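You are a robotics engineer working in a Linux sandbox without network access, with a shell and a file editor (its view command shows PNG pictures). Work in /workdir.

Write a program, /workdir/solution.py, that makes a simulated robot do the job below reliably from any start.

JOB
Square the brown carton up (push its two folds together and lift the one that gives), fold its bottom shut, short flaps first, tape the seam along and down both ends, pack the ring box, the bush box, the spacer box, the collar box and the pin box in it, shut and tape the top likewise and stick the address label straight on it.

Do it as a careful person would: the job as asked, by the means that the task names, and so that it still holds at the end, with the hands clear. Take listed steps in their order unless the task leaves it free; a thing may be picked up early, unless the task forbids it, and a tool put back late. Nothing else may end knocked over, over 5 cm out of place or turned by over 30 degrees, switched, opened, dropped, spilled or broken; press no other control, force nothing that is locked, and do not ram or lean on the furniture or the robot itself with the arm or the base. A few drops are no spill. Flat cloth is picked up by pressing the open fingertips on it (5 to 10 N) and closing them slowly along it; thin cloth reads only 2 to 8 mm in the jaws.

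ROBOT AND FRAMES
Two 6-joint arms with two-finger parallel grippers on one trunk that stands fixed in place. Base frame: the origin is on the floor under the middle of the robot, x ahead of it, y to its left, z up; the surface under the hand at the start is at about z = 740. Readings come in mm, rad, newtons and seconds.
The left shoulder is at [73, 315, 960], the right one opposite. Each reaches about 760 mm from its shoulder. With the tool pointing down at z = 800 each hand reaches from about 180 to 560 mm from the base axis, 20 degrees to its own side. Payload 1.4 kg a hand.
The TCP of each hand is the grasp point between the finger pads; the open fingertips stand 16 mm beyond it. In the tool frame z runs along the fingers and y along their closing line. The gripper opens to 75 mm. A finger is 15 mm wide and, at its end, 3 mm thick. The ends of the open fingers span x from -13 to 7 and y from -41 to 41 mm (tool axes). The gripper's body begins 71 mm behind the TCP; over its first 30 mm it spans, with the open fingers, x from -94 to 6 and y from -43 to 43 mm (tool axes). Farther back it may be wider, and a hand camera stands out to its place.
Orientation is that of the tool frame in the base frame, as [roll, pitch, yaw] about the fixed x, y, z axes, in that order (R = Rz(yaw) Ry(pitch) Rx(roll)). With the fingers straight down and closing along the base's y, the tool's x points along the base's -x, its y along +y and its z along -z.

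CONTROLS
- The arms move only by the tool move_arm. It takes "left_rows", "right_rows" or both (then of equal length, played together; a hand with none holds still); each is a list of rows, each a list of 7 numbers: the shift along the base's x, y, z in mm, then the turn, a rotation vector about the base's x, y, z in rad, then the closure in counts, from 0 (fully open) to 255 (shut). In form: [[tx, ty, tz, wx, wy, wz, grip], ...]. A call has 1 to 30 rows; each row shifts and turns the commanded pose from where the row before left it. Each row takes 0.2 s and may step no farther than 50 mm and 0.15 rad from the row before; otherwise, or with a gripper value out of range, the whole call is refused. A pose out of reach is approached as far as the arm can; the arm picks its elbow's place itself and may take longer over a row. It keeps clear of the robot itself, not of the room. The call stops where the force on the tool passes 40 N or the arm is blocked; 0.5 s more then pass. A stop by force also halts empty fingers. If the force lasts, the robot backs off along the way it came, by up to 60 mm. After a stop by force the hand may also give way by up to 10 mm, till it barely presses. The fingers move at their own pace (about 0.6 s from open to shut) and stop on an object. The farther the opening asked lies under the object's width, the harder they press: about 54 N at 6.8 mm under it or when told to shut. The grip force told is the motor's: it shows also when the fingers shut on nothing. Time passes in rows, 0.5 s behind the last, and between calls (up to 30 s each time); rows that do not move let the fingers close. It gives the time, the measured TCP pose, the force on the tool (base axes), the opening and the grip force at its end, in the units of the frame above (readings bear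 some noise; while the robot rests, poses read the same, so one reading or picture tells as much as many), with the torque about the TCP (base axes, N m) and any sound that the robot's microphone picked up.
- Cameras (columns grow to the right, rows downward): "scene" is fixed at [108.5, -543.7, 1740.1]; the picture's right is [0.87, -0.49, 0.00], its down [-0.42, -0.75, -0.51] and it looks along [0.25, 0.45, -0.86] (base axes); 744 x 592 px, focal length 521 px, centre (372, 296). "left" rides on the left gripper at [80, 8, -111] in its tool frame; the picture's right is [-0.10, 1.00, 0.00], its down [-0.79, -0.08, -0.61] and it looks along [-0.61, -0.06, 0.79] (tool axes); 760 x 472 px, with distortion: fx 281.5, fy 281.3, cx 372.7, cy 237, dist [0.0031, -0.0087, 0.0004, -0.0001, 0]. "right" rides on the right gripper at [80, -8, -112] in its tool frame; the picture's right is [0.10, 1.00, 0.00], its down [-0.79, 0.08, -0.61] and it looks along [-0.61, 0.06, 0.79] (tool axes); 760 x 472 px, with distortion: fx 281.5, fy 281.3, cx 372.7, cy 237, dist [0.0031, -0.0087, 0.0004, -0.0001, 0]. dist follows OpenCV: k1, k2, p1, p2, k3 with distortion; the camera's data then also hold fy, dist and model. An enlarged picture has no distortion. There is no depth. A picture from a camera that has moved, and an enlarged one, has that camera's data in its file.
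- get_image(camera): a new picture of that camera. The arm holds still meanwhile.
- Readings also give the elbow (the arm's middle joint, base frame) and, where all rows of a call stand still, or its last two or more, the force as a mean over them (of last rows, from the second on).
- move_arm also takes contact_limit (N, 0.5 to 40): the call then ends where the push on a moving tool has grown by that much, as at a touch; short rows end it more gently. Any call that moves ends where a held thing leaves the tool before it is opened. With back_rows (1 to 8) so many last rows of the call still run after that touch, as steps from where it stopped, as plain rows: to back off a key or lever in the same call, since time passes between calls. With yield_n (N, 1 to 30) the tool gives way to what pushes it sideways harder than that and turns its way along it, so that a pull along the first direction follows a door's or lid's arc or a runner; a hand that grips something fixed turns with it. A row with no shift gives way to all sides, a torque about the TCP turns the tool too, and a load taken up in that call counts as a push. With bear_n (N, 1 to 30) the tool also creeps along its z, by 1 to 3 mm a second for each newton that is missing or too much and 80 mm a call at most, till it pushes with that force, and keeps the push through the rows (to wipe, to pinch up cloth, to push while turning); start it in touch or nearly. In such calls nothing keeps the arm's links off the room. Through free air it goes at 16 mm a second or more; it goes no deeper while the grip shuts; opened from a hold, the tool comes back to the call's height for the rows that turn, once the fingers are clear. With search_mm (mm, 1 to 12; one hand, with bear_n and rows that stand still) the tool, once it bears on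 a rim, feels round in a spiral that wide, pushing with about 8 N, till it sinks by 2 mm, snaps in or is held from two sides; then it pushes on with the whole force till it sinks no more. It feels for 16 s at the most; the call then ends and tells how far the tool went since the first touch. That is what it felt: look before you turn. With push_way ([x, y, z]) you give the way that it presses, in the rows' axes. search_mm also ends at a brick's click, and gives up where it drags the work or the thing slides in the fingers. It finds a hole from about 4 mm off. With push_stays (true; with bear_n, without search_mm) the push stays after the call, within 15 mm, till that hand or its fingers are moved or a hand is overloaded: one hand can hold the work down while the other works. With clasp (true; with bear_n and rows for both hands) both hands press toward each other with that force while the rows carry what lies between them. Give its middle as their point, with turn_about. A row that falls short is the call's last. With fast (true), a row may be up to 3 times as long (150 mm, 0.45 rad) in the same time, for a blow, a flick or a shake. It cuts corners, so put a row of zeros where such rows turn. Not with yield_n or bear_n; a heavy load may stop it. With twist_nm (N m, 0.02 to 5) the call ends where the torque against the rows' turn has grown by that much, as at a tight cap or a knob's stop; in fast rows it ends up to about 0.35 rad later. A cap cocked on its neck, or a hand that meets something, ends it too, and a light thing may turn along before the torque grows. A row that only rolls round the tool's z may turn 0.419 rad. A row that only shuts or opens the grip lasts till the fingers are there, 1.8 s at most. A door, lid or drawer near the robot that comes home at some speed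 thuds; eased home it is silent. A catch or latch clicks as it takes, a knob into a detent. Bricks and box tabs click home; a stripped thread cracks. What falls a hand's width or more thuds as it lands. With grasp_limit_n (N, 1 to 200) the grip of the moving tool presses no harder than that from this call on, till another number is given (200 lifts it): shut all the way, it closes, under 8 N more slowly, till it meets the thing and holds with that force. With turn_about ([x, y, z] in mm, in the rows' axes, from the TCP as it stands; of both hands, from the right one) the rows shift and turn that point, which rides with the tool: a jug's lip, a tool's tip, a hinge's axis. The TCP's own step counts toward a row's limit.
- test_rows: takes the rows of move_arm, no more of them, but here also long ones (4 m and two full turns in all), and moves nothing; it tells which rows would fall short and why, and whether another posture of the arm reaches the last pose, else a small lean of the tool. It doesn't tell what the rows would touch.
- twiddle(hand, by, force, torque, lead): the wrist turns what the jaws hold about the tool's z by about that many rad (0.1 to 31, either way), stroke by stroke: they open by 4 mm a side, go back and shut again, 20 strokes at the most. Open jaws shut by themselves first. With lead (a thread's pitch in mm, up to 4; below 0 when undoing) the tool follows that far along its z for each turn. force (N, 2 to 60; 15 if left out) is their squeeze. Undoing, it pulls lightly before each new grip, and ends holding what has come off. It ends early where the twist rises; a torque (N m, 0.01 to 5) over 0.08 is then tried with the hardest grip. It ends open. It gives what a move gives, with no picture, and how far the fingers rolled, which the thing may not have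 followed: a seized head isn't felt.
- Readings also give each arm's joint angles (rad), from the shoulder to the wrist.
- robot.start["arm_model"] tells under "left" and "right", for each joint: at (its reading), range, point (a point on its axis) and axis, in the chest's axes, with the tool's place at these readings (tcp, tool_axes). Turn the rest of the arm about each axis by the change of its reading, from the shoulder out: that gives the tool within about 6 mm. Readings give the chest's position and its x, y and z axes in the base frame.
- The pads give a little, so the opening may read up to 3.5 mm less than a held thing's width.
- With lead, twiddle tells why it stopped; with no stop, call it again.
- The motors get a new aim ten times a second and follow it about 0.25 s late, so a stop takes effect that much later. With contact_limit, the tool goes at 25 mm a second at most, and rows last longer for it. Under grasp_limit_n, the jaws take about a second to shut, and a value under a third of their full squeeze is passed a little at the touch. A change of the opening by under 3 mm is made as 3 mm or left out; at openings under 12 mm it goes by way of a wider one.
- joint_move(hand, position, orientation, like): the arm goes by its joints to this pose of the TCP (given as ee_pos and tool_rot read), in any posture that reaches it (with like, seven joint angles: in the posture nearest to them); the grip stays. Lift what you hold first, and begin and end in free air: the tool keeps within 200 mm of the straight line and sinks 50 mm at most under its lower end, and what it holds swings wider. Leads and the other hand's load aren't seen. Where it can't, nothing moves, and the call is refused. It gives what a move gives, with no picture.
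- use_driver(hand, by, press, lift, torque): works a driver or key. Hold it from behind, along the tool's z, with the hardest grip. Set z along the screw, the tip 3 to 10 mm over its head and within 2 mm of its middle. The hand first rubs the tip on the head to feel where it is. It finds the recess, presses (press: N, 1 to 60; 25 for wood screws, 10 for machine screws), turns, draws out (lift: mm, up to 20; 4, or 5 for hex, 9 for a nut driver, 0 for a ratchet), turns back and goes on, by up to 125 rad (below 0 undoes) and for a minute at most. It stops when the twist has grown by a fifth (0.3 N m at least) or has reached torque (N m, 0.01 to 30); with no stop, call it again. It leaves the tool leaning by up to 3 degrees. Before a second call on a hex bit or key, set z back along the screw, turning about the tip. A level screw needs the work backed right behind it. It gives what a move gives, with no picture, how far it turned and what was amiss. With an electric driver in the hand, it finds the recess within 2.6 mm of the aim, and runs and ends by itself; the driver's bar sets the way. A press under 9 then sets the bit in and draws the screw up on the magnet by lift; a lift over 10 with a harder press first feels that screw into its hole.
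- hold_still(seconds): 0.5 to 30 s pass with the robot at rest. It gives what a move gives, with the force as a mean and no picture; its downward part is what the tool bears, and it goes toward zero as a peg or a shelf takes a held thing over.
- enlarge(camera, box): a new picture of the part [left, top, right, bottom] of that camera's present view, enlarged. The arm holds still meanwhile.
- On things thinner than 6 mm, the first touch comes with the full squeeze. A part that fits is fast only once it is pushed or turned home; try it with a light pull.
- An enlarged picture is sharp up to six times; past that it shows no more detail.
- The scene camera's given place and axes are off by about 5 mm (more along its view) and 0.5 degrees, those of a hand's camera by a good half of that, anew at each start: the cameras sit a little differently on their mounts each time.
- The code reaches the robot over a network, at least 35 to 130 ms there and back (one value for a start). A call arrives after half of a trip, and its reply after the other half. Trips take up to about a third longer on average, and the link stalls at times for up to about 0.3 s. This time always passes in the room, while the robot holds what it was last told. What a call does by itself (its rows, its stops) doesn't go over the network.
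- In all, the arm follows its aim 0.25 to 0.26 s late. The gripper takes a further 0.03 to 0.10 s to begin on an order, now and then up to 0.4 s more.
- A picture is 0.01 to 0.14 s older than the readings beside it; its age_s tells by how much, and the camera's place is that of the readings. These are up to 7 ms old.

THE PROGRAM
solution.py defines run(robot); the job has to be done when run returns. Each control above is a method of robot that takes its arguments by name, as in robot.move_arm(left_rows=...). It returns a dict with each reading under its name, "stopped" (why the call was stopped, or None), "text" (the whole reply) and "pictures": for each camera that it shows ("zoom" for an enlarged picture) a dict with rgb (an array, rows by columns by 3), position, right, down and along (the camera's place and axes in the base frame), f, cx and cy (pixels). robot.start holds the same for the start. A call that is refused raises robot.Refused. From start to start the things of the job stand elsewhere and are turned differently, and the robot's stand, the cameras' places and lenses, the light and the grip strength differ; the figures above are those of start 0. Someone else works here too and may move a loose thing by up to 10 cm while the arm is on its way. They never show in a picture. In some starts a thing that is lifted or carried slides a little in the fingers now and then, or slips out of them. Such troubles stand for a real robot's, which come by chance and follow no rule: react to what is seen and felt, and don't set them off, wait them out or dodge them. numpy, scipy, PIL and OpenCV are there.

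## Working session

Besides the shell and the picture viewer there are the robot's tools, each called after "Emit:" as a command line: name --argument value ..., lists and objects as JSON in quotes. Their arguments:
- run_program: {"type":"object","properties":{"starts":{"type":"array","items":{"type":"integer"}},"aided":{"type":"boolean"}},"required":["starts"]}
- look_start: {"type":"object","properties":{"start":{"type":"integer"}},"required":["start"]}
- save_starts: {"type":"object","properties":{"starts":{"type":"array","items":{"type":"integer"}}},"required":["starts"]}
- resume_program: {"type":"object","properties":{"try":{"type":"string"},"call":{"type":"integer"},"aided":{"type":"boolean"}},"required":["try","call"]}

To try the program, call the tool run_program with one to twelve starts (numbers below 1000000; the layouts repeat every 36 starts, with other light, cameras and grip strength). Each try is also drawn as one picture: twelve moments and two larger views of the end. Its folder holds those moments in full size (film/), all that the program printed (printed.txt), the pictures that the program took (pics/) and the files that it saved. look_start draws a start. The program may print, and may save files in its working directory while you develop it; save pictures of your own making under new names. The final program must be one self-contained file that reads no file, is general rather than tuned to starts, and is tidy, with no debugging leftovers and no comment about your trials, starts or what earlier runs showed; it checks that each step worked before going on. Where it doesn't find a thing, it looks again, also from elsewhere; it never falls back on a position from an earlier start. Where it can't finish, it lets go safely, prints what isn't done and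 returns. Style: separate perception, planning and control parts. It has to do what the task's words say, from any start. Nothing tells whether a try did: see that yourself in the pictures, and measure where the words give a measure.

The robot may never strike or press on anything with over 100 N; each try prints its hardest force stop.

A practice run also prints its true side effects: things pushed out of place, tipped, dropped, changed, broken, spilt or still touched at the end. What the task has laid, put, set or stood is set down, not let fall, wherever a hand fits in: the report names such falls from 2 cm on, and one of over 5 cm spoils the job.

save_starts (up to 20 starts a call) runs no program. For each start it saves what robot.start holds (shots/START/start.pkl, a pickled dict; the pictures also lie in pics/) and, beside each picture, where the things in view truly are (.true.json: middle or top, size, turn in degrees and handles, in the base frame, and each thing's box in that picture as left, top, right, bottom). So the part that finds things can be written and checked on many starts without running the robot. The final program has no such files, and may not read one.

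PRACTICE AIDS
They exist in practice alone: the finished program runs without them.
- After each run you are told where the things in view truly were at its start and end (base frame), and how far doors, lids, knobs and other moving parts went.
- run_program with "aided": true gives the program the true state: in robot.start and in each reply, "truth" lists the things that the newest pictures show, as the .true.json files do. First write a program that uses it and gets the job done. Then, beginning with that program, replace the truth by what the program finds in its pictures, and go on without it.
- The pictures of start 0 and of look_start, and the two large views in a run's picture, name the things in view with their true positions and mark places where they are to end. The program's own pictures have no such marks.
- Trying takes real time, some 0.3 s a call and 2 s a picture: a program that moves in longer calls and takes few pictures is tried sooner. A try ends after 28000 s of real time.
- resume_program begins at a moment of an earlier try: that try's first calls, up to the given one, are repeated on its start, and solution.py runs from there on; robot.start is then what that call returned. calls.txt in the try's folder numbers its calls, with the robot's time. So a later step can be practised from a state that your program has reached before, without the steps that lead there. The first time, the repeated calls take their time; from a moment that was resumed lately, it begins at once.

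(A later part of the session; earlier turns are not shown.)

```bash
cd /workdir; cat src/60_skills.py
```

```text
# =============================================================================
# Control: the hands' skills
# =============================================================================

class Skill:
    def __init__(self, mover):
        self.mover, self.rig, self.world = mover, mover.rig, mover.world


class Porter(Skill):
    """Picks up and sets down the boxes and the tape gun."""

    def hover(self, grasp, pose):
        self.rig.jaws(**{grasp.hand: grasp.gap})
        self.mover.travel(**{grasp.hand: (pose @ grasp.hold).backed(HOVER)})

    def pick(self, grasp, pose, solids, weight, middle):
        """Lift the thing at pose, which is made of the solids and has its weight at middle."""
        hand, tool, arm = grasp.hand, pose @ grasp.hold, self.rig[grasp.hand]
        self.mover.travel(**{hand: tool.backed(HOVER)})
        self.mover.move(80, **{hand: tool.backed(26)})
        self.rig.settle(hand)
        self.mover.move(50, **{hand: tool})
        self.rig.settle(hand, within=2.5, tries=1)
        self.rig.jaws(3, **{hand: 0})
        if abs(arm.opening - grasp.width + 1.5) > 5:
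            self.rig.jaws(2, **{hand: grasp.gap})
            self.mover.move(80, **{hand: tool.backed(HOVER)})
            raise Trouble('the grasp missed')
        held = pose @ grasp.held
        arm.carried, arm.load = seen_from(held, solids), (weight, held.local(middle))
        self.mover.move(80, **{hand: [tool.shifted(0, 0, 20), held.shifted(0, 0, 30).backed(30)]})

    def lower(self, hand, tool):
        """Ease what the hand holds onto its support."""
        self.rig.settle(hand)
        self.mover.move(45, **{hand: tool.shifted(0, 0, -1)})
        self.rig[hand].load = None
        self.mover.move(**{hand: tool})

    def release(self, hand, gap):
        self.rig[hand].carried, self.rig[hand].load = [], None
        self.rig.jaws(2, **{hand: gap})

    def put(self, grasp, pose):
        """Set the thing down on the table at pose."""
        hand, tool = grasp.hand, pose @ grasp.held
        self.mover.travel(**{hand: tool.shifted(0, 0, 50)})
        self.mover.move(80, **{hand: tool.shifted(0, 0, 14)})
        self.lower(hand, tool)
        self.release(hand, grasp.width + 12)
        self.mover.move(90, **{hand: tool.backed(HOVER)})

    def pack(self, grasp, way):
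        """Take the box along its way into the carton and leave it there; the hand ends above the carton."""
        hand, line = grasp.hand, [frame @ grasp.held for frame in way]
        self.mover.travel(**{hand: line[0]})
        self.mover.move(**{hand: line[1:3]})
        self.rig.settle(hand)
        self.mover.move(80, **{hand: line[3:5]})
        self.lower(hand, line[5])
        self.release(hand, grasp.width + 7)
        self.mover.move(80, **{hand: line[4:1:-1]})


class Squarer(Skill):
    """Opens the flat carton: the left fingertips stop one fold while the right ones lift the other."""

    STOP, OVERBENT = LENGTH / 2 + 1, 138.0

    def __init__(self, mover):
        super().__init__(mover)
        self.flat, self.gap = flat_frame(self.world.carton), 16.0

    def hover(self):
        self.rig.jaws(left=0, right=0)
        self.mover.travel(**{hand: drag_pose(hand, self.flat, 50) for hand in SIDE})

    def drag(self, path):
        push = {hand: pressing(-5 * UP) for hand in SIDE}
        self.hover()
        self.mover.move(50, **{hand: drag_pose(hand, self.flat, 14) for hand in SIDE})
        self.mover.move(40, push=push, rest=1, **{hand: drag_pose(hand, self.flat, 9) for hand in SIDE})
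        routes = {hand: [drag_pose(hand, frame, 9) for frame in path] for hand in SIDE}
        self.mover.move(80, push={hand: pressing(2.2 * unit(route[-1].p - route[-3].p) - 5 * UP) for hand, route in routes.items()}, **routes)
        self.flat, self.world.carton = path[-1], raised(path[-1], FLAT)
        self.mover.move(60, **{hand: drag_pose(hand, self.flat, 50) for hand in SIDE})

    def straddle(self, angle, y=0.0, z=-1.0):
        return straddle_pose(self.flat, angle, self.gap, y, z)

    def squeeze(self, angles, force, lift, speed=40, rest=0, stop=STOP, y=0.0):
        """Push the folds together while the right one goes through the angles."""
        push = {'left': pressing(self.flat.R @ vec(0, -force, -2.5 - max(lift, 0))), 'right': pressing(self.flat.R @ vec(0, force, lift))}
        self.mover.move(speed, push=push, rest=rest, left=stop_pose(self.flat, stop), right=[self.straddle(angle, y) for angle in angles])

    def take_hold(self, angle):
        """Get the fingers to both folds of the carton, whose end walls are raised by angle."""
        self.gap, off = (16.0, -7) if angle < 30 else (30.0, -3)
        self.rig.jaws(left=0, right=self.gap)
        self.mover.travel(left=stop_pose(self.flat, 146, 30), right=self.straddle(angle, off, 5).backed(30))
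        self.mover.move(50, left=stop_pose(self.flat, 146, 4), right=self.straddle(angle, off, 6))
        self.rig.settle(*SIDE)
        self.squeeze([angle], 0, -2, 30, 1, 144, off)
        if angle < 30:
            self.squeeze([angle], 0, -2, 35, 0, 106, 12)
            felt = self.flat.local(self.rig['left'].pose.at(0, 3, 16))[1]
            self.flat = self.flat.shifted(self.flat.R[:, 1] * (felt - self.STOP))
        else:
            self.squeeze([angle], 0, -2, 35)

    def crack(self, angle):
        """Push the folds together and lift the one that gives."""
        self.squeeze([angle], 8, -2, 30, 2)
        self.squeeze([max(angle, 9)], 12, 1)
        for force in (17, 23):
            self.squeeze([max(angle, 10)], force, force / 12, rest=2)
        self.squeeze([max(angle, 12)], 7, 0.6, rest=1)
        self.squeeze(np.linspace(max(angle, 20), 40, 3), 5.5, 0, 60)

    def overbend(self, angle, seconds):
        """Fold the carton past square and hold it there, so that it springs back to square."""
        self.gap = 26.0
        self.rig['right'].grip = closure(self.gap)
        if angle < 85:
            self.squeeze(np.linspace(angle + 5, 90, 7), 5, -1, 70)
        self.squeeze(np.linspace(95, 108, 3), 4.5, -3, 50)
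        angles = np.linspace(110, self.OVERBENT, 8)
        self.mover.move(40, push={'right': pressing(self.flat.R @ vec(0, 2, -7))}, right=[self.straddle(angle) for angle in angles],
                        left=[stop_pose(self.flat, 98 + 78 * math.tan(rad(angle - 90)), 3) for angle in angles])
        self.rig.call('hold_still', seconds=max(0.5, seconds))
        self.mover.move(60, left=stop_pose(self.flat, 210, 30), right=[self.straddle(angle, -2, 2) for angle in np.linspace(130, 100, 5)])
        self.mover.move(60, right=[self.straddle(90, -10, 20), self.straddle(85, -40, 45)])

    def open(self, angle, seconds):
        self.take_hold(angle)
        if angle < 30:
            self.crack(angle)
        self.world.carton = raised(self.flat, 90)
        self.overbend(max(angle, 40), seconds)


class Folder(Skill):
    """Bends the upper flaps with shut fingertips."""

    def __init__(self, mover):
        super().__init__(mover)
        self.rim, self.angles = self.world.carton.rim, self.world.carton.upper

    def flap_push(self, hand, kind, force, first):
        """A push square to a flap that grows to force as the flap turns from its first angle."""
        way, hinge = {short_pose: (vec(0, 1, 0), vec(0, LENGTH / 2, 0)), spread_pose: (vec(0, -1, 0), vec(0, LENGTH / 2, 0)),
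                      long_pose: (vec(1, 0, 0), vec(WIDTH / 2, 0, 0))}[kind]
        way, hinge = SIDE[hand] * way, SIDE[hand] * hinge
        turns, shares = ((0, 18, 90), (0, 0.5, 1)) if kind is long_pose else ((0, 60), (0, 1))

        def push(pose):
            tip = self.rim.local(pose.at(TIP)) - hinge
            angle = wrap(deg(math.atan2(-tip @ way, tip[2])) - 50) + 50
            return wrench(pose, -force * np.interp(angle - first, turns, shares) * self.rim.R @ (cos(angle) * way + sin(angle) * UP), TIP)

        return push

    def turn(self, kind, force, spans, rest=0, first=0.0, **options):
        """Take the hands' flaps of one kind through their spans of angles."""
        self.mover.move(70, push={hand: self.flap_push(hand, kind, force, first) for hand in spans}, rest=rest,
                        **{hand: [kind(hand, self.rim, angle, **options.get(hand, {})) for angle in np.linspace(*span, 10)]
                           for hand, span in spans.items()})

    def leave(self, kind, start, end, hands):
        """Let the flaps spring back and take the hands off."""
        self.mover.move(80, **{hand: [kind(hand, self.rim, angle) for angle in np.linspace(start, end, 7)]
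                               + [kind(hand, self.rim, end).shifted(self.rim.R @ vec(0, 80 * SIDE[hand], 50))] for hand in hands})

    def bent(self, **angles):
        self.world.carton = self.world.carton.bent(**angles)

    def reach_shorts(self, hands):
        self.rig.jaws(**dict.fromkeys(hands, 0))
        self.mover.travel(**{hand: short_entry(hand, self.rim, self.angles[hand]) for hand in hands})
        self.mover.move(60, **{hand: short_pose(hand, self.rim, self.angles[hand], 7) for hand in hands})
        self.rig.settle(*hands)

    def crease_shorts(self, hands):
        """Fold short flaps far into the empty carton, so that they stay down."""
        self.reach_shorts(hands)
        self.turn(short_pose, 5, {hand: (self.angles[hand], 175) for hand in hands})
        self.bent(**dict.fromkeys(hands, 100))
        self.leave(short_pose, 175, 75, hands)

    def shut_long(self, hand):
        """Press the hand's long flap shut and keep it so."""
        start = min(40, self.angles[LONG_FLAP[hand]])
        self.mover.travel(**{hand: long_pose(hand, self.rim, start, 20)})
        self.rig.settle(hand)
        self.turn(long_pose, 8, {hand: (start, 95)}, rest=2, first=start - 2)
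        self.bent(**{LONG_FLAP[hand]: 90})

    def leave_longs(self):
        self.bent(near=48, far=48)
        self.leave(long_pose, 90, 30, SIDE)

    def crease_longs(self):
        """Press both long flaps shut, so that they stay half shut. One hand backs the carton while the other pushes."""
        self.rig.jaws(left=0, right=0)
        self.mover.travel(left=long_pose('left', self.rim, min(40, self.angles['far']), 20), right=backing_pose(self.rim, 24))
        self.mover.move(50, right=backing_pose(self.rim, 4))
        self.rig.settle('right')
        self.shut_long('left')
        self.mover.move(80, push={'left': pressing(self.rim.R @ vec(-2, 0, -19))}, left=self.rig['left'].aim, right=backing_pose(self.rim, 24))
        self.shut_long('right')
        self.leave_longs()

    def spread(self, hands):
        """Bend short flaps outward, out of the way of the packing."""
        starts = {hand: -self.angles[hand] for hand in hands}
        self.rig.jaws(**dict.fromkeys(hands, 0))
        self.mover.travel(**{hand: spread_pose(hand, self.rim, angle, 35, 115) for hand, angle in starts.items()})
        self.mover.move(60, **{hand: spread_pose(hand, self.rim, angle, 30, 72) for hand, angle in starts.items()})
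        self.rig.settle(*hands)
        self.turn(spread_pose, 3.5, {hand: (angle, 130) for hand, angle in starts.items()})
        self.bent(**dict.fromkeys(hands, -66))
        self.mover.move(80, **{hand: [spread_pose(hand, self.rim, angle) for angle in np.linspace(130, 50, 6)]
                               + [spread_pose(hand, self.rim, 45, 10, 100)] for hand in hands})

    def shut_over_goods(self):
        """Fold the right short flap to stay, and hold the left one down until a long flap lies over it."""
        spans = {hand: (self.angles[hand], 97) for hand in SIDE}
        self.reach_shorts(SIDE)
        self.turn(short_pose, 3, spans, first=min(self.angles[hand] for hand in SIDE) - 5, left={'aside': 32})
        self.turn(short_pose, 5, {'right': (97, 175)})
        self.bent(left=97, right=100)
        self.leave(short_pose, 175, 75, ['right'])
        self.shut_long('right')
        held = self.rig['left'].aim
        self.mover.move(80, left=[held.shifted(self.rim.R @ vec(0, y, z)) for y, z in ((15, 14), (110, 45))])
        self.shut_long('left')
        self.leave_longs()


class Taper(Skill):
    """Runs the tape gun over the carton: up the right end, along the seam and down the left end."""

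    PUSH = 6.5

    def __init__(self, mover):
        super().__init__(mover)
        self.seam, self.grasp = self.world.carton.seam, TAPE_GRASP
        self.prop = None        # where the left hand holds the carton down

    @property
    def roller(self):
        return self.seam.local((self.rig['right'].pose @ self.grasp.inverse()).at(ROLLER))

    def hand(self, u, z, lean):
        return gun_over(self.seam, u, z, lean) @ self.grasp

    def roll(self, *places, push=(0, 0), speed=35, rest=0):
        """Move the roller through places (u, z, lean), pushing along u and z. Gives what was heard."""
        routes = {'right': [self.hand(*place) for place in places]}
        pushes = {'right': pressing(self.seam.R @ vec(push[0], 0, push[1]), self.grasp.inverse().at(ROLLER))}
        if self.prop:
            routes['left'], pushes['left'] = self.prop, pressing(self.seam.R @ vec(-0.75 * push[0], 0, -14))
        self.mover.move(speed, push=pushes, rest=rest, **routes)
        return self.rig.heard

    def anchor(self, axis, expected):
        """Shift the seam's frame to where the roller feels the carton."""
        self.seam = self.seam.shifted(self.seam.R[:, axis] * (self.roller[axis] - expected))

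    def press_on(self, place, way):
        """Press the roller on by degrees, so that it finds the carton gently."""
        for share in (0.4, 0.7, 1.0):
            self.roll(place, push=share * self.PUSH * vec(*way), rest=1)
            if way[0]:
                self.anchor(0, place[0])

    def hold_flaps(self):
        self.rig.jaws(left=72)
        self.mover.travel(right=self.hand(*ROLLER_WAY[0]), left=roof_pose(self.seam, 10, 95))
        self.mover.move(80, left=roof_pose(self.seam, 0, 68))
        self.rig.settle(*SIDE)
        for z, force, gap in ((27, 5, 72), (6, 9, 60), (1, 11, 36)):
            self.rig['left'].grip = closure(gap)
            self.mover.move(50, push={'left': pressing(-force * UP)}, rest=1, left=roof_pose(self.seam, 0, z))
        self.prop = self.rig['left'].aim
        self.world.carton = self.world.carton.bent(**SHUT_FLAPS)

    def let_go(self, *line):
        self.prop = None
        self.mover.move(70, left=line)
        self.rig['left'].grip = closure(10)
        self.mover.travel(left=tool_pose('left', ASIDE))

    def first_end(self):
        self.roll((-160, -TAB, START_LEAN), speed=70)
        self.rig.settle('right')
        self.press_on((-WALL, -TAB, START_LEAN), (1, 0))
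        self.roll((-WALL, -10, START_LEAN), push=(self.PUSH, 0))
        self.anchor(0, -WALL)
        self.roll((-WALL - 3, -8, START_LEAN), (-WALL, 18, START_LEAN), (-98, 20, START_LEAN), speed=50)

    def along_seam(self):
        self.press_on((-100, 12, -12), (0, -1))
        self.roll((-50, 12, -10), push=(0.5, -self.PUSH))
        self.let_go(roof_pose(self.seam, 6, 12), roof_pose(self.seam, 40, 45))
        self.roll((0, 12, 0), (60, 12, 15), (113, 12, 30), push=(0.5, -self.PUSH), speed=45)
        self.anchor(2, 12)

    def second_end(self):
        self.roll((115, 18, 30), (142, 17, 50), (146, -14, END_LEAN), speed=45)
        self.rig.settle('right')
        prop, _ = best_prop(self.seam)
        self.mover.travel(left=prop.shifted(0, 0, 25))
        self.prop = prop
        self.roll((138, -14, END_LEAN), rest=1)
        self.press_on((WALL, -14, END_LEAN), (-1, 0))
        self.roll((WALL, -TAB, END_LEAN), push=(-self.PUSH, 0))
        self.roll((WALL + 6, -TAB, END_LEAN))
        self.let_go(prop.shifted(0, 0, 30))
        self.roll(*ROLLER_WAY[-2:], speed=80)

    def tape(self):
        self.hold_flaps()
        self.first_end()
        self.along_seam()
        self.second_end()


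class Labeller(Skill):
    """Takes the label with the left hand and presses it on with the right one."""

    def __init__(self, mover):
        super().__init__(mover)
        self.pinch = best_pinch(self.world.label, self.world.solids('feeder'))
        self.target = label_frame(self.world.carton)

    def left(self, x, z, pitch=28):
        return pinch_pose(self.target, x, z, self.pinch._replace(pitch=pitch))

    def peel(self):
        line = peeling_line(self.world.label, self.pinch)
        self.rig.jaws(left=26, right=0)
        self.mover.travel(left=line[0])
        self.rig.settle('left')
        self.mover.move(40, left=line[1])
        self.rig.settle('left')
        self.rig.jaws(3, left=0)
        self.mover.move(50, left=line[2:])
        level = pinch_pose(ORIGIN, PINCH_AT, 0, self.pinch._replace(pitch=0))
        self.rig['left'].carried = seen_from(level, [block(ORIGIN, (-57, -38, -25), (50, 38, 5))])

    def bring(self):
        self.mover.travel(left=self.left(PINCH_AT, 85, 20), right=dab_pose(self.target, 120, 70))
        self.rig.settle('left')

    def dab(self, x, force=6):
        self.mover.move(50, right=dab_pose(self.target, x, 14))
        self.rig.settle('right')
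        self.mover.move(30, push={'right': pressing(-force * UP)}, rest=2, right=dab_pose(self.target, x, 0))

    def lift_dab(self, x, z=14):
        self.mover.move(40, right=dab_pose(self.target, x, z))

    def stick(self):
        self.mover.move(40, left=self.left(PINCH_AT, 45, 20))
        self.rig.settle('left', within=1.0)
        self.mover.move(30, left=[self.left(PINCH_AT, 15, 20), self.left(PINCH_AT, 8)])
        self.rig.settle('left')
        self.lift_dab(55, 40)
        self.dab(42, 5)
        self.lift_dab(42)
        self.dab(5)
        self.rig['left'].carried = []
        self.rig.jaws(2, left=9)
        self.mover.move(30, left=[self.left(-57, 10), self.left(-72, 12), self.left(-100, 20)])
        self.mover.move(left=self.left(-130, 75))
        self.lift_dab(5)
        self.lift_dab(-38, 25)
        self.dab(-38)
        self.lift_dab(-38, 50)
```

```bash
cd /workdir; cat src/32_carton_plan.py
```

```text
# =============================================================================
# Planning: how the hands work the carton
# =============================================================================

# ----------------------------------------------------------------------------- squaring it up

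def drag_pose(hand, flat, height):
    """A fingertip over the flat carton."""
    return flat @ placed((0, 70 if hand == 'left' else -200, height), rot_y(-12) @ DOWN, TIP)


def drag_path(flat, goal, solids):
    """Frames through which the flat carton slides to its goal with most room from the solids."""
    def path_by(detour):
        via = flat.toward(goal, 0.5)
        via = Pose(via.p + (*detour[:2], 0), flat.toward(goal, detour[2]).R)
        return [a.toward(b, share) for a, b in ((flat, via), (via, goal)) for share in (0.25, 0.5, 0.75, 1)]

    def room(detour):
        return clearance(points_of([flat_solids(frame)[0] for frame in path_by(detour)], 20.0), solids)

    detours = product((0, -25, 25), (0, -25, -50), (0.5, 0.1, 0.9))
    return path_by(best_of([(math.hypot(x, y) / 20 + abs(share - 0.5), (x, y, share)) for x, y, share in detours], room, 20)[0])


def stop_pose(flat, y, z=-1.0):
    """The left fingertips on the table, as a stop for the left fold."""
    return flat @ placed((0, y, z), rot_x(-48) @ DOWN, (0, 3, 16))


def straddle_pose(flat, angle, gap, y=0.0, z=-1.0):
    """The right fingers astride the right fold, when the end walls are raised by angle."""
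    lean = np.interp(angle, (8, 25, 80, 135), (25, 40, 38, 22))
    fold = vec(0, -LENGTH / 2 - WIDTH * cos(angle), 2 * CARD + WIDTH * sin(angle))
    return flat @ placed(fold + (0, y + gap * cos(lean), z), rot_x(lean) @ DOWN, (0, gap / 2, 16))


def squaring_sweep(flat):
    return sweep(flat_solids(flat) + raised(flat, 135).solids(),
                 left=[stop_pose(flat, 106), stop_pose(flat, 160), stop_pose(flat, 210, 10)],
                 right=[straddle_pose(flat, angle, 20) for angle in (2, 30, 90, 135)])


# ----------------------------------------------------------------------------- moving it

CLASP_GAP = 64.0
STAND_SPOT, TIP_SPOT, SLIDE_SPOT = (0, 35), (-32, 0), (0, 15)       # where the fingertips press on the end walls


def clasp_pose(hand, spot, pitch, slant):
    """Both fingertips on an end wall at spot (x, z), in the carton's frame.

    The fingers slant toward the way that pitch names; with a slant above 0 their flat side faces the wall."""
    side = SIDE[hand]
    along = vec(cos(pitch), 0, -sin(pitch))
    fingers = cos(slant) * vec(0, -side, 0) + sin(slant) * along
    return placed((spot[0], side * (LENGTH / 2 + 3), spot[1]), axes(fingers, -along), (5 if slant > 0 else -8, 0, 16))


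def off_wall(hand, clasp, distance):
    return clasp.shifted(0, SIDE[hand] * distance, 0)


def clasp_line(hand, clasp, path):
    away = off_wall(hand, clasp, 28)
    return [path[0] @ away, path[-1] @ away] + [frame @ clasp for frame in path]


def best_clasp(hand, carton, path, spot, solids):
    """The clasp that has most room all along the carton's path, and that room."""
    own, on_tool = carton.at(ORIGIN).solids(), hand_points(CLASP_GAP)
    options = []
    for pitch, slant in product(range(-180, 180, 10), (-25, -15, 20, 30, 40, 48)):
        clasp = clasp_pose(hand, spot, pitch, slant)
        line = clasp_line(hand, clasp, path)
        if margin(hand, line[:2]) > -5:
            options.append((abs(slant - 25) / 10 - min(margin(hand, line), 20), clasp))

    def room(clasp):
        postures = [solve_arm(hand, pose) for pose in clasp_line(hand, clasp, path)]
        return min([clearance(clasp.at(PALM), own)] + [min(3 * spare, room_at(hand, q, on_tool, solids)) for q, spare in postures])

    return best_of(options, lambda clasp: 2 * room(clasp), 40) if options else (None, -math.inf)


def slide_path(carton, place):
    return [carton.pose.toward(carton.moved(place).pose, share) for share in np.linspace(0, 1, 5)]


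def tumble_path(carton, place):
    """A quarter turn forward about the carton's length, just clear of the table."""
    path = [carton.moved(carton.place + (place - carton.place) * angle / 90, angle).pose for angle in np.linspace(0, 90, 10)]
    return path[:1] + [frame.shifted(0, 0, 13) for frame in path] + path[-1:]


def carry_sweep(carton, path, spot, solids):
    out = sweep([solid for frame in path[::2] + path[-1:] for solid in carton.at(frame).solids()])
    for hand in SIDE:
        clasp, _ = best_clasp(hand, carton, path, spot, solids)
        if clasp is None:
            return out._replace(spare=-200)
        out |= sweep(on_tool=hand_points(CLASP_GAP), **{hand: clasp_line(hand, clasp, path)})
    return out


# ----------------------------------------------------------------------------- its flaps

def short_pose(hand, rim, angle, out=0.0, aside=0.0):
    """The shut fingertips on the outside of the short flap at the hand's own end."""
    side, lean = SIDE[hand], np.interp(angle, (-75, 0, 110, 170), (68, 55, 42, 10))
    radius, off = np.interp(angle, (-90, 0, 90, 120, 160), (70, 62, 54, 54, 62)), 4.5 + out
    point = (aside * ramp(angle, 0, 60), side * (LENGTH / 2 - radius * sin(angle) + off * cos(angle)), radius * cos(angle) + off * sin(angle))
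    turn = rot_z(side * np.interp(angle, (-75, 0), (18, 0))) @ rot_y(-np.interp(angle, (-75, 0, 100), (0, 18, 0)))
    R = turn @ axes((0, -side * sin(lean), -cos(lean)), (0, side, 0))
    return rim @ placed(point, R, (np.interp(angle, (0, 90, 150), (-6, 3, 6)), 0, 16))


def short_entry(hand, rim, angle):
    """From where the hand comes up to that flap."""
    return short_pose(hand, rim, angle, 12).shifted(rim.R @ vec(0, SIDE[hand] * np.interp(angle, (-60, 0, 60), (32, 16, 25)), 0))


def spread_pose(hand, rim, angle, inside=0.0, radius=None):
    """The shut fingertips on the inside of that flap, which leans outward by angle."""
    side, lean, off = SIDE[hand], np.interp(angle, (0, 130), (22, 38)), 3 + inside
    radius = radius or np.interp(angle, (0, 40), (72, 64))
    point = (0, side * (LENGTH / 2 + radius * sin(angle) - off * cos(angle)), radius * cos(angle) + off * sin(angle))
    return rim @ placed(point, axes((0, -side * sin(lean), -cos(lean)), (0, side, 0)), (3, 0, 16))


def backing_pose(rim, out):
    """The right fingertips at the near flap's hinge, to back the carton."""
    fingers = rot_z(-35) @ rot_y(-35) @ vec(0, sin(50), -cos(50))
    return rim @ placed((-WIDTH / 2 - out, 0, CARD + 8), axes(fingers, (0, -1, 0)), (3, 0, 16))


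LONG_FLAP = {'left': 'far', 'right': 'near'}


def long_pose(hand, rim, angle, out=0.0):
    """The shut fingertips on the outside of the hand's long flap."""
    side, radius = SIDE[hand], np.interp(angle, (20, 70), (70, 62))
    off = out + (np.interp(angle, (0, 40), (13, 2)) if hand == 'left' else 3)
    lean = np.interp(angle, (0, 40), (12, 0)) if hand == 'left' else np.interp(angle, (0, 90), (25, 0))
    point = (side * (WIDTH / 2 - radius * sin(angle) + off * cos(angle)), side * 16, CARD + radius * cos(angle) + off * sin(angle))
    return rim @ placed(point, axes(rot_y(-lean) @ vec(0, -side * sin(50), -cos(50)), (0, side, 0)), (3, 0, 16))


def folding_sweep(carton, first=0.0):
    rim = carton.rim
    return sweep(right=[backing_pose(rim, 24)]) | sweep(carton.solids(), **{hand: [short_entry(hand, rim, first), long_pose(hand, rim, 0, 24)]
                                     + [short_pose(hand, rim, angle) for angle in (0, 60, 120, 175)]
                                     + [long_pose(hand, rim, angle) for angle in (40, 95)] for hand in SIDE})


def spreading_sweep(carton):
    rim = carton.rim
    return sweep(carton.bent(left=-130, right=-130).solids(),
                 **{hand: [spread_pose(hand, rim, 0, 35, 115)] + [spread_pose(hand, rim, angle) for angle in (0, 70, 130)]
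                    for hand in SIDE})


# ----------------------------------------------------------------------------- tape and label

TAPE_GRASP = Pose(vec(45, 0, 0), rot_z(180) @ DOWN)       # the right hand in the gun's frame, to tape ...
CARRY_GRASP = Pose(vec(10, 0, 0), DOWN)                   # ... and to lay the gun somewhere else
TAB, WALL = 54.0, LENGTH / 2 + 2.7 + ROLLER_RADIUS        # the roller's way down an end wall, and its u there
START_LEAN, END_LEAN = -15.0, 62.0
ROLLER_WAY = ((-200, -25, -20), (-WALL, -TAB, START_LEAN), (-WALL, 18, START_LEAN), (0, 12, 0), (113, 12, 30),
              (142, 17, 50), (146, -14, END_LEAN), (WALL, -TAB, END_LEAN), (190, -10, 58), (200, 60, 45))


def gun_over(seam, u, z, lean):
    """The gun with its roller at (u, z) in the seam's frame and its handle leaning toward +u."""
    x, y = vec(-sin(lean), 0, -cos(lean)), vec(-cos(lean), 0, sin(lean))
    return seam @ placed((u, 0, z), np.column_stack([x, y, np.cross(x, y)]), ROLLER)


def roof_pose(seam, u, z):
    """The open left hand astride the seam."""
    return seam @ placed((u, 0, z), axes((-sin(48), 0, -cos(48)), (1, 0, 0)), (3, 0, 16))


def taping_body(seam, u, z, lean):
    return Body('right', solve_arm('right', gun_over(seam, u, z, lean) @ TAPE_GRASP)[0], 20, gun_solids(TAPE_GRASP.inverse()))


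def best_prop(seam):
    """Where the left fingertips can hold the carton down while the gun runs down the left end, and the room there."""
    on_tool, bodies = hand_points(10), [taping_body(seam, *place) for place in ROLLER_WAY[6:8]]
    arm = [solid for body in bodies for solid in body_solids(body._replace(carried=[]))]
    arm_and_gun = [solid for body in bodies for solid in body_solids(body)]
    options = [(lean / 6 + abs(w) / 20, placed(seam.at(u, w, 0), rot_z(yaw) @ rot_y(-lean) @ DOWN @ rot_z(-45), TIP))
               for u, w, yaw, lean in product((20, 50), (-45, 0, 45), (-80, -60, -40, -20), (32, 44, 54))]

    def room(pose):
        points = arm_points('left', solve_arm('left', pose)[0], on_tool)
        return min(2.5 * margin('left', [pose, pose.shifted(0, 0, 25)]), clearance(points, arm) - 14, clearance(points, arm_and_gun))

    return best_of(options, room, 30)


def taping_sweep(carton):
    seam = carton.seam
    out = (sweep(carton.solids(), hand_points(72), left=[roof_pose(seam, 0, z) for z in (0, 90)])
           | sweep(on_tool=body_points(taping_body(seam, *ROLLER_WAY[0])), right=[gun_over(seam, *place) @ TAPE_GRASP for place in ROLLER_WAY]))
    return out._replace(spare=min(out.spare, best_prop(seam)[1])) if out.spare > 0 else out


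def label_frame(carton):
    """Where the label goes: on the near flap, beside the tape."""
    return carton.seam @ Pose(vec(0, 42, 0), rot_z(180))


Pinch = namedtuple('Pinch', 'pitch skew')
PINCH_AT = -44.0
PEEL_WAY = ((-62, 8), (-90, 30), (-108, 70), (-108, 110))


def pinch_pose(label, x, z, pinch):
    """The left fingertips, one above the other, at the label's free end."""
    return label @ placed((x, 0, z), rot_y(pinch.pitch) @ rot_z(pinch.skew) @ axes((1, 0, 0), (0, 1, 0)), TIP)


def peeling_line(label, pinch):
    around = pinch_pose(label, PINCH_AT, -1, pinch)
    return [pinch_pose(label, PINCH_AT - 38, 2, pinch), around] + [pinch_pose(label, x, z, pinch) for x, z in PEEL_WAY]


def best_pinch(label, solids):
    """How the left hand can best take the label from its feeder."""
    on_tool = hand_points(26)
    options = [(skew / 10 + (pitch - 20) / 3, Pinch(pitch, skew)) for skew, pitch in product((0, 15, 28, 38, 45), (20, 26, 32, 38))]

    def room(pinch):
        postures = [solve_arm('left', pose) for pose in peeling_line(label, pinch)]
        return min(min(2.5 * spare, room_at('left', q, on_tool, solids)) for q, spare in postures)

    return best_of(options, room, 22)[0]


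def dab_pose(label, x, z):
    """The right fingertips over the label."""
    return label @ placed((x, 0, z), rot_z(-22) @ axes((-sin(35), 0, -cos(35)), (1, 0, 0)), TIP)


def labelling_sweep(carton):
    label = label_frame(carton)
    return sweep(left=[pinch_pose(label, x, z, Pinch(28, 20)) for x, z in ((PINCH_AT, 70), (PINCH_AT, 8), (-100, 25))],
                 right=[dab_pose(label, x, z) for x, z in ((70, 50), (42, 0), (-38, 0))])
```

```bash
cd /workdir; cat src/70_job.py; cat src/50_moves.py
```

```text
# =============================================================================
# The job, step by step
# =============================================================================

ATTEMPTS = 4
BOX_WEIGHT = 2.5


class Job:
    """Each step first looks how things stand, so that it can be begun anew after trouble."""

    def __init__(self, robot):
        self.rig, self.world = Rig(robot), World()
        self.mover = Mover(self.rig, self.world)
        self.eyes, self.porter = Eyes(self.mover), Porter(self.mover)
        self.layout = self.gun_home = None
        self.in_hand = {}       # by hand: the name of the thing, its grasp and where it was taken from

    def steps(self):
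        return [('look over the table', self.look_over),
                ('make room', self.make_room),
                ('square the carton up', self.square_up),
                ('fold the bottom shut', self.fold_bottom),
                ('tape the bottom', lambda: self.tape(self.layout.bottom)),
                ('turn the carton over', self.turn_over),
                *[('pack the ' + name, lambda name=name: self.pack(name)) for name in SLOTS],
                ('fold the top shut', self.fold_top),
                ('tape the top', lambda: self.tape(self.layout.top)),
                ('stick the label on', self.stick_label),
                ('put the tape gun back', self.put_gun_back)]

    def attempt(self, name, step):
        """Whether the step could be done."""
        for count in range(ATTEMPTS):
            try:
                if count:
                    self.recover()
                step()
                return True
            except (Trouble, self.rig.robot.Refused) as trouble:
                print('%s: %s' % (name, trouble))
        return False

    def recover(self):
        """Get the hands free after trouble: find what has slipped from them and set down what has not."""
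        self.eyes.sure = False
        self.mover.recover()
        for hand, (name, grasp, source) in list(self.in_hand.items()):
            arm = self.rig[hand]
            if abs(arm.opening - grasp.width) > 7 or not arm.carried:
                self.porter.release(hand, grasp.gap)
                self.laid(hand, flat_pose(*(arm.aim @ grasp.held.inverse()).p[:2], source.yaw, source.p[2]))
                self.eyes.locate_gun() if name == 'gun' else self.eyes.locate_box(name)
            elif name != 'gun':
                self.put(hand, source)

    # ------------------------------------------------------------------------- boxes and gun

    def laid(self, hand, pose):
        """Note that the thing from the hand now lies at pose."""
        name = self.in_hand.pop(hand)[0]
        if name == 'gun':
            self.world.gun = pose
        else:
            self.world.boxes[name] = Block(pose, vec(*BOXES[name][1]) / 2)

    def put(self, hand, pose):
        self.porter.put(self.in_hand[hand][1], pose)
        self.laid(hand, pose)

    def pick(self, name, grasp, pose, solids, weight, middle):
        try:
            self.porter.pick(grasp, pose, solids, weight, middle)
        finally:
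            if self.rig[grasp.hand].carried:
                self.in_hand[grasp.hand] = (name, grasp, pose)
                self.world.remove(name)

    def fetch_box(self, name, plan):
        """Pick up a box as plan(box) says: a grasp and what is to follow. Gives the latter."""
        world = self.world
        for _ in range(4):
            box = world.boxes[name]
            grasp, sequel = plan(box)
            self.porter.hover(grasp, box.pose)
            self.eyes.locate_box(name, self.eyes.look(grasp.hand))
            distance, angle = box.pose.gap(world.boxes[name].pose)
            if distance < 8 and angle < 10:
                box = world.boxes[name]
                self.pick(name, grasp, box.pose, [box], BOX_WEIGHT, box.pose.p)
                return sequel
        raise Trouble('the %s does not stay where it is' % name)

    def fetch_gun(self, hold):
        world, grasp = self.world, gun_grasp(hold)
        if 'right' in self.in_hand:
            if self.in_hand['right'][1].hold is hold:
                return
            self.put('right', self.layout.gun_rest)
        for _ in range(4):
            gun = world.gun
            if margin('right', [(gun @ hold).backed(height) for height in (0, HOVER)]) < 2:
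                if hold is CARRY_GRASP:
                    raise Trouble('the tape gun is out of reach')
                self.move_gun(self.layout.gun_rest)
                continue
            self.porter.hover(grasp, gun)
            self.eyes.locate_gun()
            if gun.gap(world.gun)[0] < 15:
                return self.pick('gun', grasp, world.gun, gun_solids(world.gun), GUN_WEIGHT, world.gun.at(GUN_MIDDLE))
        raise Trouble('the tape gun does not stay where it is')

    def move_gun(self, goal):
        self.fetch_gun(CARRY_GRASP)
        self.put('right', goal)

    def park(self, name):
        def plan(box):
            solids = self.world.solids(name)
            grasp, room = best_grasp(box, solids)
            if room < -8:
                raise Trouble('there is no way to grasp the ' + name)
            return grasp, (grasp.hand, best_parking(box, grasp, self.world.table, solids, self.layout.busy))

        self.put(*self.fetch_box(name, plan))

    def clear_boxes(self):
        """Park the boxes that lie in the way or could not be packed from where they lie, the freest first."""
        world = self.world
        for _ in range(2 * len(BOXES)):
            names = [name for name in world.boxes if self.layout.misplaced(name, world)]
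            if not names:
                break
            self.park(max(names, key=lambda name: best_grasp(world.boxes[name], world.solids(name))[1]))

    # ------------------------------------------------------------------------- the steps

    def look_over(self):
        for hand in SIDE:
            self.rig.home(hand)
        self.eyes.survey()
        self.gun_home, self.layout = self.world.gun, Layout(self.world)

    def make_room(self):
        self.clear_boxes()
        if not self.world.gun or self.world.gun.gap(self.layout.gun_rest)[0] > 30:
            self.move_gun(self.layout.gun_rest)

    def square_up(self):
        world, goal = self.world, flat_pose(*self.layout.squaring)
        if world.carton.shear < -80:
            Squarer(self.mover).hover()
        for _ in range(8):
            self.eyes.locate_lying()
            self.clear_boxes()
            squarer, short = Squarer(self.mover), -world.carton.shear
            distance, angle = squarer.flat.gap(goal)
            if short < 3.5:
                return
            if short < 80:
                squarer.open(90 - short, min(7.0, 0.4 * short))
            elif distance < 14 and angle < 5:
                squarer.open(FLAT, 7.0)
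            else:
                squarer.drag(drag_path(squarer.flat, goal, world.solids('carton')))
        raise Trouble('the carton does not stay square')

    def tumble(self, place, spot):
        """Give the carton a quarter turn forward."""
        before = self.world.carton
        self.clear_boxes()
        self.mover.carry(tumble_path(before, place), spot)
        self.eyes.locate_carton(self.world.carton, before, shear=3)
        if self.world.carton.pose.R[:, 2] @ before.pose.R[:, 2] > 0.7:
            raise Trouble('the carton did not turn')

    def slide(self, place, within=16.0):
        """Bring the carton to a place unless it is there."""
        for _ in range(3):
            if norm((self.world.carton.place - place) * (1, 1, 3)) < within:
                break
            self.clear_boxes()
            self.mover.carry(slide_path(self.world.carton, place), SLIDE_SPOT, 11.0)
            self.eyes.locate_carton()

    def fold_bottom(self):
        world = self.world
        self.eyes.make_sure()
        if world.carton.pose.R[2, 2] < 0.7:
            self.tumble(self.layout.folding, STAND_SPOT)
        for _ in range(5):
            self.slide(self.layout.folding, 35)
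            angles, folder = world.carton.upper, Folder(self.mover)
            risen = [hand for hand in SIDE if angles[hand] < 80 and angles['near'] < 20]
            if risen:
                folder.crease_shorts(SIDE)
            elif min(angles['near'], angles['far']) < 37:
                folder.crease_longs()
            else:
                return
            self.eyes.locate_flaps()
        raise Trouble('the flaps do not stay folded')

    def tape(self, place):
        world = self.world
        if 'right' in self.in_hand:
            self.put('right', self.layout.gun_rest)
        self.eyes.make_sure()
        self.slide(place)
        self.fetch_gun(TAPE_GRASP)
        Taper(self.mover).tape()
        self.put('right', self.layout.gun_rest)
        self.eyes.locate_flaps()
        if min(world.carton.upper[name] for name in SIDES) < 82:
            raise Trouble('the tape does not hold the flaps')
        world.carton = world.carton.bent(**SHUT_FLAPS)

    def turn_over(self):
        world = self.world
        self.eyes.make_sure()
        if world.carton.upper['near'] > 60:
            if world.carton.pose.R[2, 2] > 0.7:
                self.tumble(self.layout.tipping, TIP_SPOT)
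            if world.carton.pose.R[2, 2] > -0.7:
                self.tumble(self.layout.packing, TIP_SPOT)
            world.carton = world.carton.inverted()
        self.slide(self.layout.packing, 30)
        for _ in range(3):
            upright = [hand for hand in SIDE if world.carton.upper[hand] > -48]
            if not upright:
                return
            Folder(self.mover).spread(upright)
            self.eyes.locate_flaps()
        raise Trouble('the short flaps do not stay spread')

    def pack(self, name):
        world = self.world
        self.eyes.make_sure()
        self.mover.stand_aside(OTHER[hand_for(world.boxes[name].pose)])

        def plan(box):
            grasp, way = best_packing(name, box, world.carton, world.solids('carton', name))
            if not grasp:
                raise Trouble('the %s cannot be packed from where it lies' % name)
            return grasp, (grasp, way)

        if not best_packing(name, world.boxes[name], world.carton, world.solids('carton', name))[0]:
            self.park(name)
        grasp, way = self.fetch_box(name, plan)
        self.porter.pack(grasp, way)
        del self.in_hand[grasp.hand]
        self.eyes.look(grasp.hand)
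        self.eyes.locate_flaps()

    def fold_top(self):
        world = self.world
        self.eyes.make_sure()
        for _ in range(3):
            self.slide(self.layout.packing, 35)
            angles, folder = world.carton.upper, Folder(self.mover)
            if min(angles['near'], angles['far']) >= 37:
                return
            folder.shut_over_goods() if max(angles['near'], angles['far']) < 20 else folder.crease_longs()
            self.eyes.locate_flaps()
        raise Trouble('the flaps do not stay folded')

    def stick_label(self):
        self.eyes.make_sure()
        self.mover.stand_aside('right')
        self.eyes.locate_label()
        labeller = Labeller(self.mover)
        labeller.peel()
        labeller.bring()
        self.eyes.look('right', 'left')
        labeller.stick()
        self.eyes.locate_carton()

    def put_gun_back(self):
        world = self.world
        self.eyes.make_sure()
        self.slide(place_clear_of(world, self.gun_home), 10)
        self.mover.stand_aside('left')
        self.move_gun(self.gun_home)
        self.eyes.locate_gun()
        distance, angle = world.gun.gap(self.gun_home)
        if distance > 20 or angle > 12:
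            raise Trouble('the tape gun is not in its place')

    def finish(self):
        """Set down what the hands hold and take them clear."""
        self.recover()
        if 'right' in self.in_hand:
            self.put('right', self.layout.gun_rest)
        self.mover.stand_aside(*SIDE)


def run(robot):
    job = Job(robot)
    steps = job.steps()
    while steps and job.attempt(*steps[0]):
        steps.pop(0)
    job.attempt('take the hands clear', job.finish)
    print('Not done: ' + '; '.join(name for name, _ in steps) if steps else 'All done.')


# =============================================================================
# Control: moves that know the room
# =============================================================================

ASIDE = vec(-45, 10, 95, 45, 88, 50)        # a posture out of the other hand's way


def pressing(force, tool_point=TIP):
    return lambda pose: wrench(pose, force, tool_point)


class Mover:
    """Moves the arms among the things on the table."""

    def __init__(self, rig, world):
        self.rig, self.world = rig, world

    def around(self, hand, *left_out):
        """What a hand has to keep clear of."""
        return self.world.solids(*left_out) + body_solids(self.rig[OTHER[hand]].body)

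    def travel(self, **goals):
        """Take free hands to their goals by ways that touch nothing."""
        rig = self.rig
        postures = {hand: solve_arm(hand, goal)[0] for hand, goal in goals.items()}
        if len(goals) == 2:
            ways = {hand: plan_way(rig[hand].body, q, self.world.solids()) for hand, q in postures.items()}
            if all(ways.values()) and self.keep_apart(ways):
                return self.check(rig.swing(**ways))
        for hand in sorted(goals, key=lambda hand: -room_at(hand, postures[hand], body_points(rig[hand].body), self.around(hand))):
            way = self.way(hand, postures[hand])
            if not way and len(goals) == 1 and not rig[OTHER[hand]].torque.any():
                self.check(rig.swing(**{OTHER[hand]: self.way(OTHER[hand], ASIDE) or [rig[OTHER[hand]].body.q]}))
                way = self.way(hand, postures[hand])
            if not way:
                raise Trouble('no free way for the %s hand' % hand)
            self.check(rig.swing(**{hand: way}))

    def way(self, hand, posture):
        body, solids = self.rig[hand].body, self.around(hand)
        return plan_way(body, posture, solids) or plan_way(body, posture, solids, 10.0)

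    def keep_apart(self, ways):
        """Whether the arms stay apart if they go their ways at once."""
        lines = {}
        for hand, way in ways.items():
            body = self.rig[hand].body
            lines[hand] = [body._replace(q=q) for a, b in zip([body.q] + way, way) for q in joint_line(a, b)]
        on_tool = body_points(lines['left'][0])
        for share in np.linspace(0, 0.999, 14):
            left, right = (lines[hand][int(share * len(lines[hand]))] for hand in SIDE)
            if clearance(arm_points('left', left.q, on_tool), body_solids(right)) < 35:
                return False
        return True

    def move(self, *arguments, **routes):
        self.check(self.rig.move(*arguments, **routes))

    def check(self, went_through):
        if not went_through:
            raise Stopped(self.rig.stopped)

    def stand_aside(self, *hands):
        self.travel(**{hand: tool_pose(hand, ASIDE) for hand in hands})

    def back_off(self, hand):
        """Take a hand away from whatever it is close to."""
        arm, solids = self.rig[hand], self.around(hand)
        on_tool = body_points(arm.body)

        def room(pose):
            q, spare = solve_arm(hand, pose)
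            return min(room_at(hand, q, on_tool, solids), 25) + 3 * min(spare - 2, 0)

        if room(arm.aim) < 20:
            ways = [unit(way) for way in product((-1, 0, 1), (-1, 0, 1), (0, 1)) if any(way)] + [-arm.aim.R[:, 2]]
            way = max(ways, key=lambda way: sum(room(arm.aim.shifted(far * way)) for far in (8, 16, 30, 50)) - 3 * way @ arm.aim.R[:, 2])
            self.rig.move(50, **{hand: arm.aim.shifted(50 * way)})

    def recover(self):
        """Get both hands into free air and in step with the robot's command."""
        for hand in SIDE:
            self.back_off(hand)
        for hand in SIDE:
            if not self.rig[hand].homed:
                self.rig.home(hand)

    def carry(self, path, spot, squeeze=9.0):
        """Clasp the carton's end walls between the hands and take it along the path."""
        rig, carton = self.rig, self.world.carton
        clasps = {}
        for hand in SIDE:
            clasps[hand], room = best_clasp(hand, carton, path, spot, self.world.solids('carton'))
            if room < -12:
                raise Trouble('the %s hand cannot clasp the carton' % hand)

        def both(*frames, off=0.0):
            return {hand: [frame @ off_wall(hand, clasp, off) for frame in frames] for hand, clasp in clasps.items()}

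        def squeezing(hand):
            inward = clasps[hand].R.T @ vec(0, -SIDE[hand] * squeeze, 0)
            return lambda pose: wrench(pose, pose.R @ inward + 0.6 * UP, TIP)

        push = {hand: squeezing(hand) for hand in SIDE}
        rig.jaws(left=CLASP_GAP, right=CLASP_GAP)
        self.travel(**{hand: poses[0] for hand, poses in both(path[0], off=28).items()})
        self.move(60, **both(path[0], off=7))
        rig.settle(*SIDE)
        self.move(30, push=push, rest=2, **both(path[0]))
        self.move(85, 25, push=push, **both(*path[1:-1]))
        self.move(35, 20, push=push, **both(path[-1]))
        self.world.carton = carton.at(path[-1])
        self.move(30, rest=1, **both(path[-1], off=3))
        self.move(80, **both(path[-1], off=28))
```

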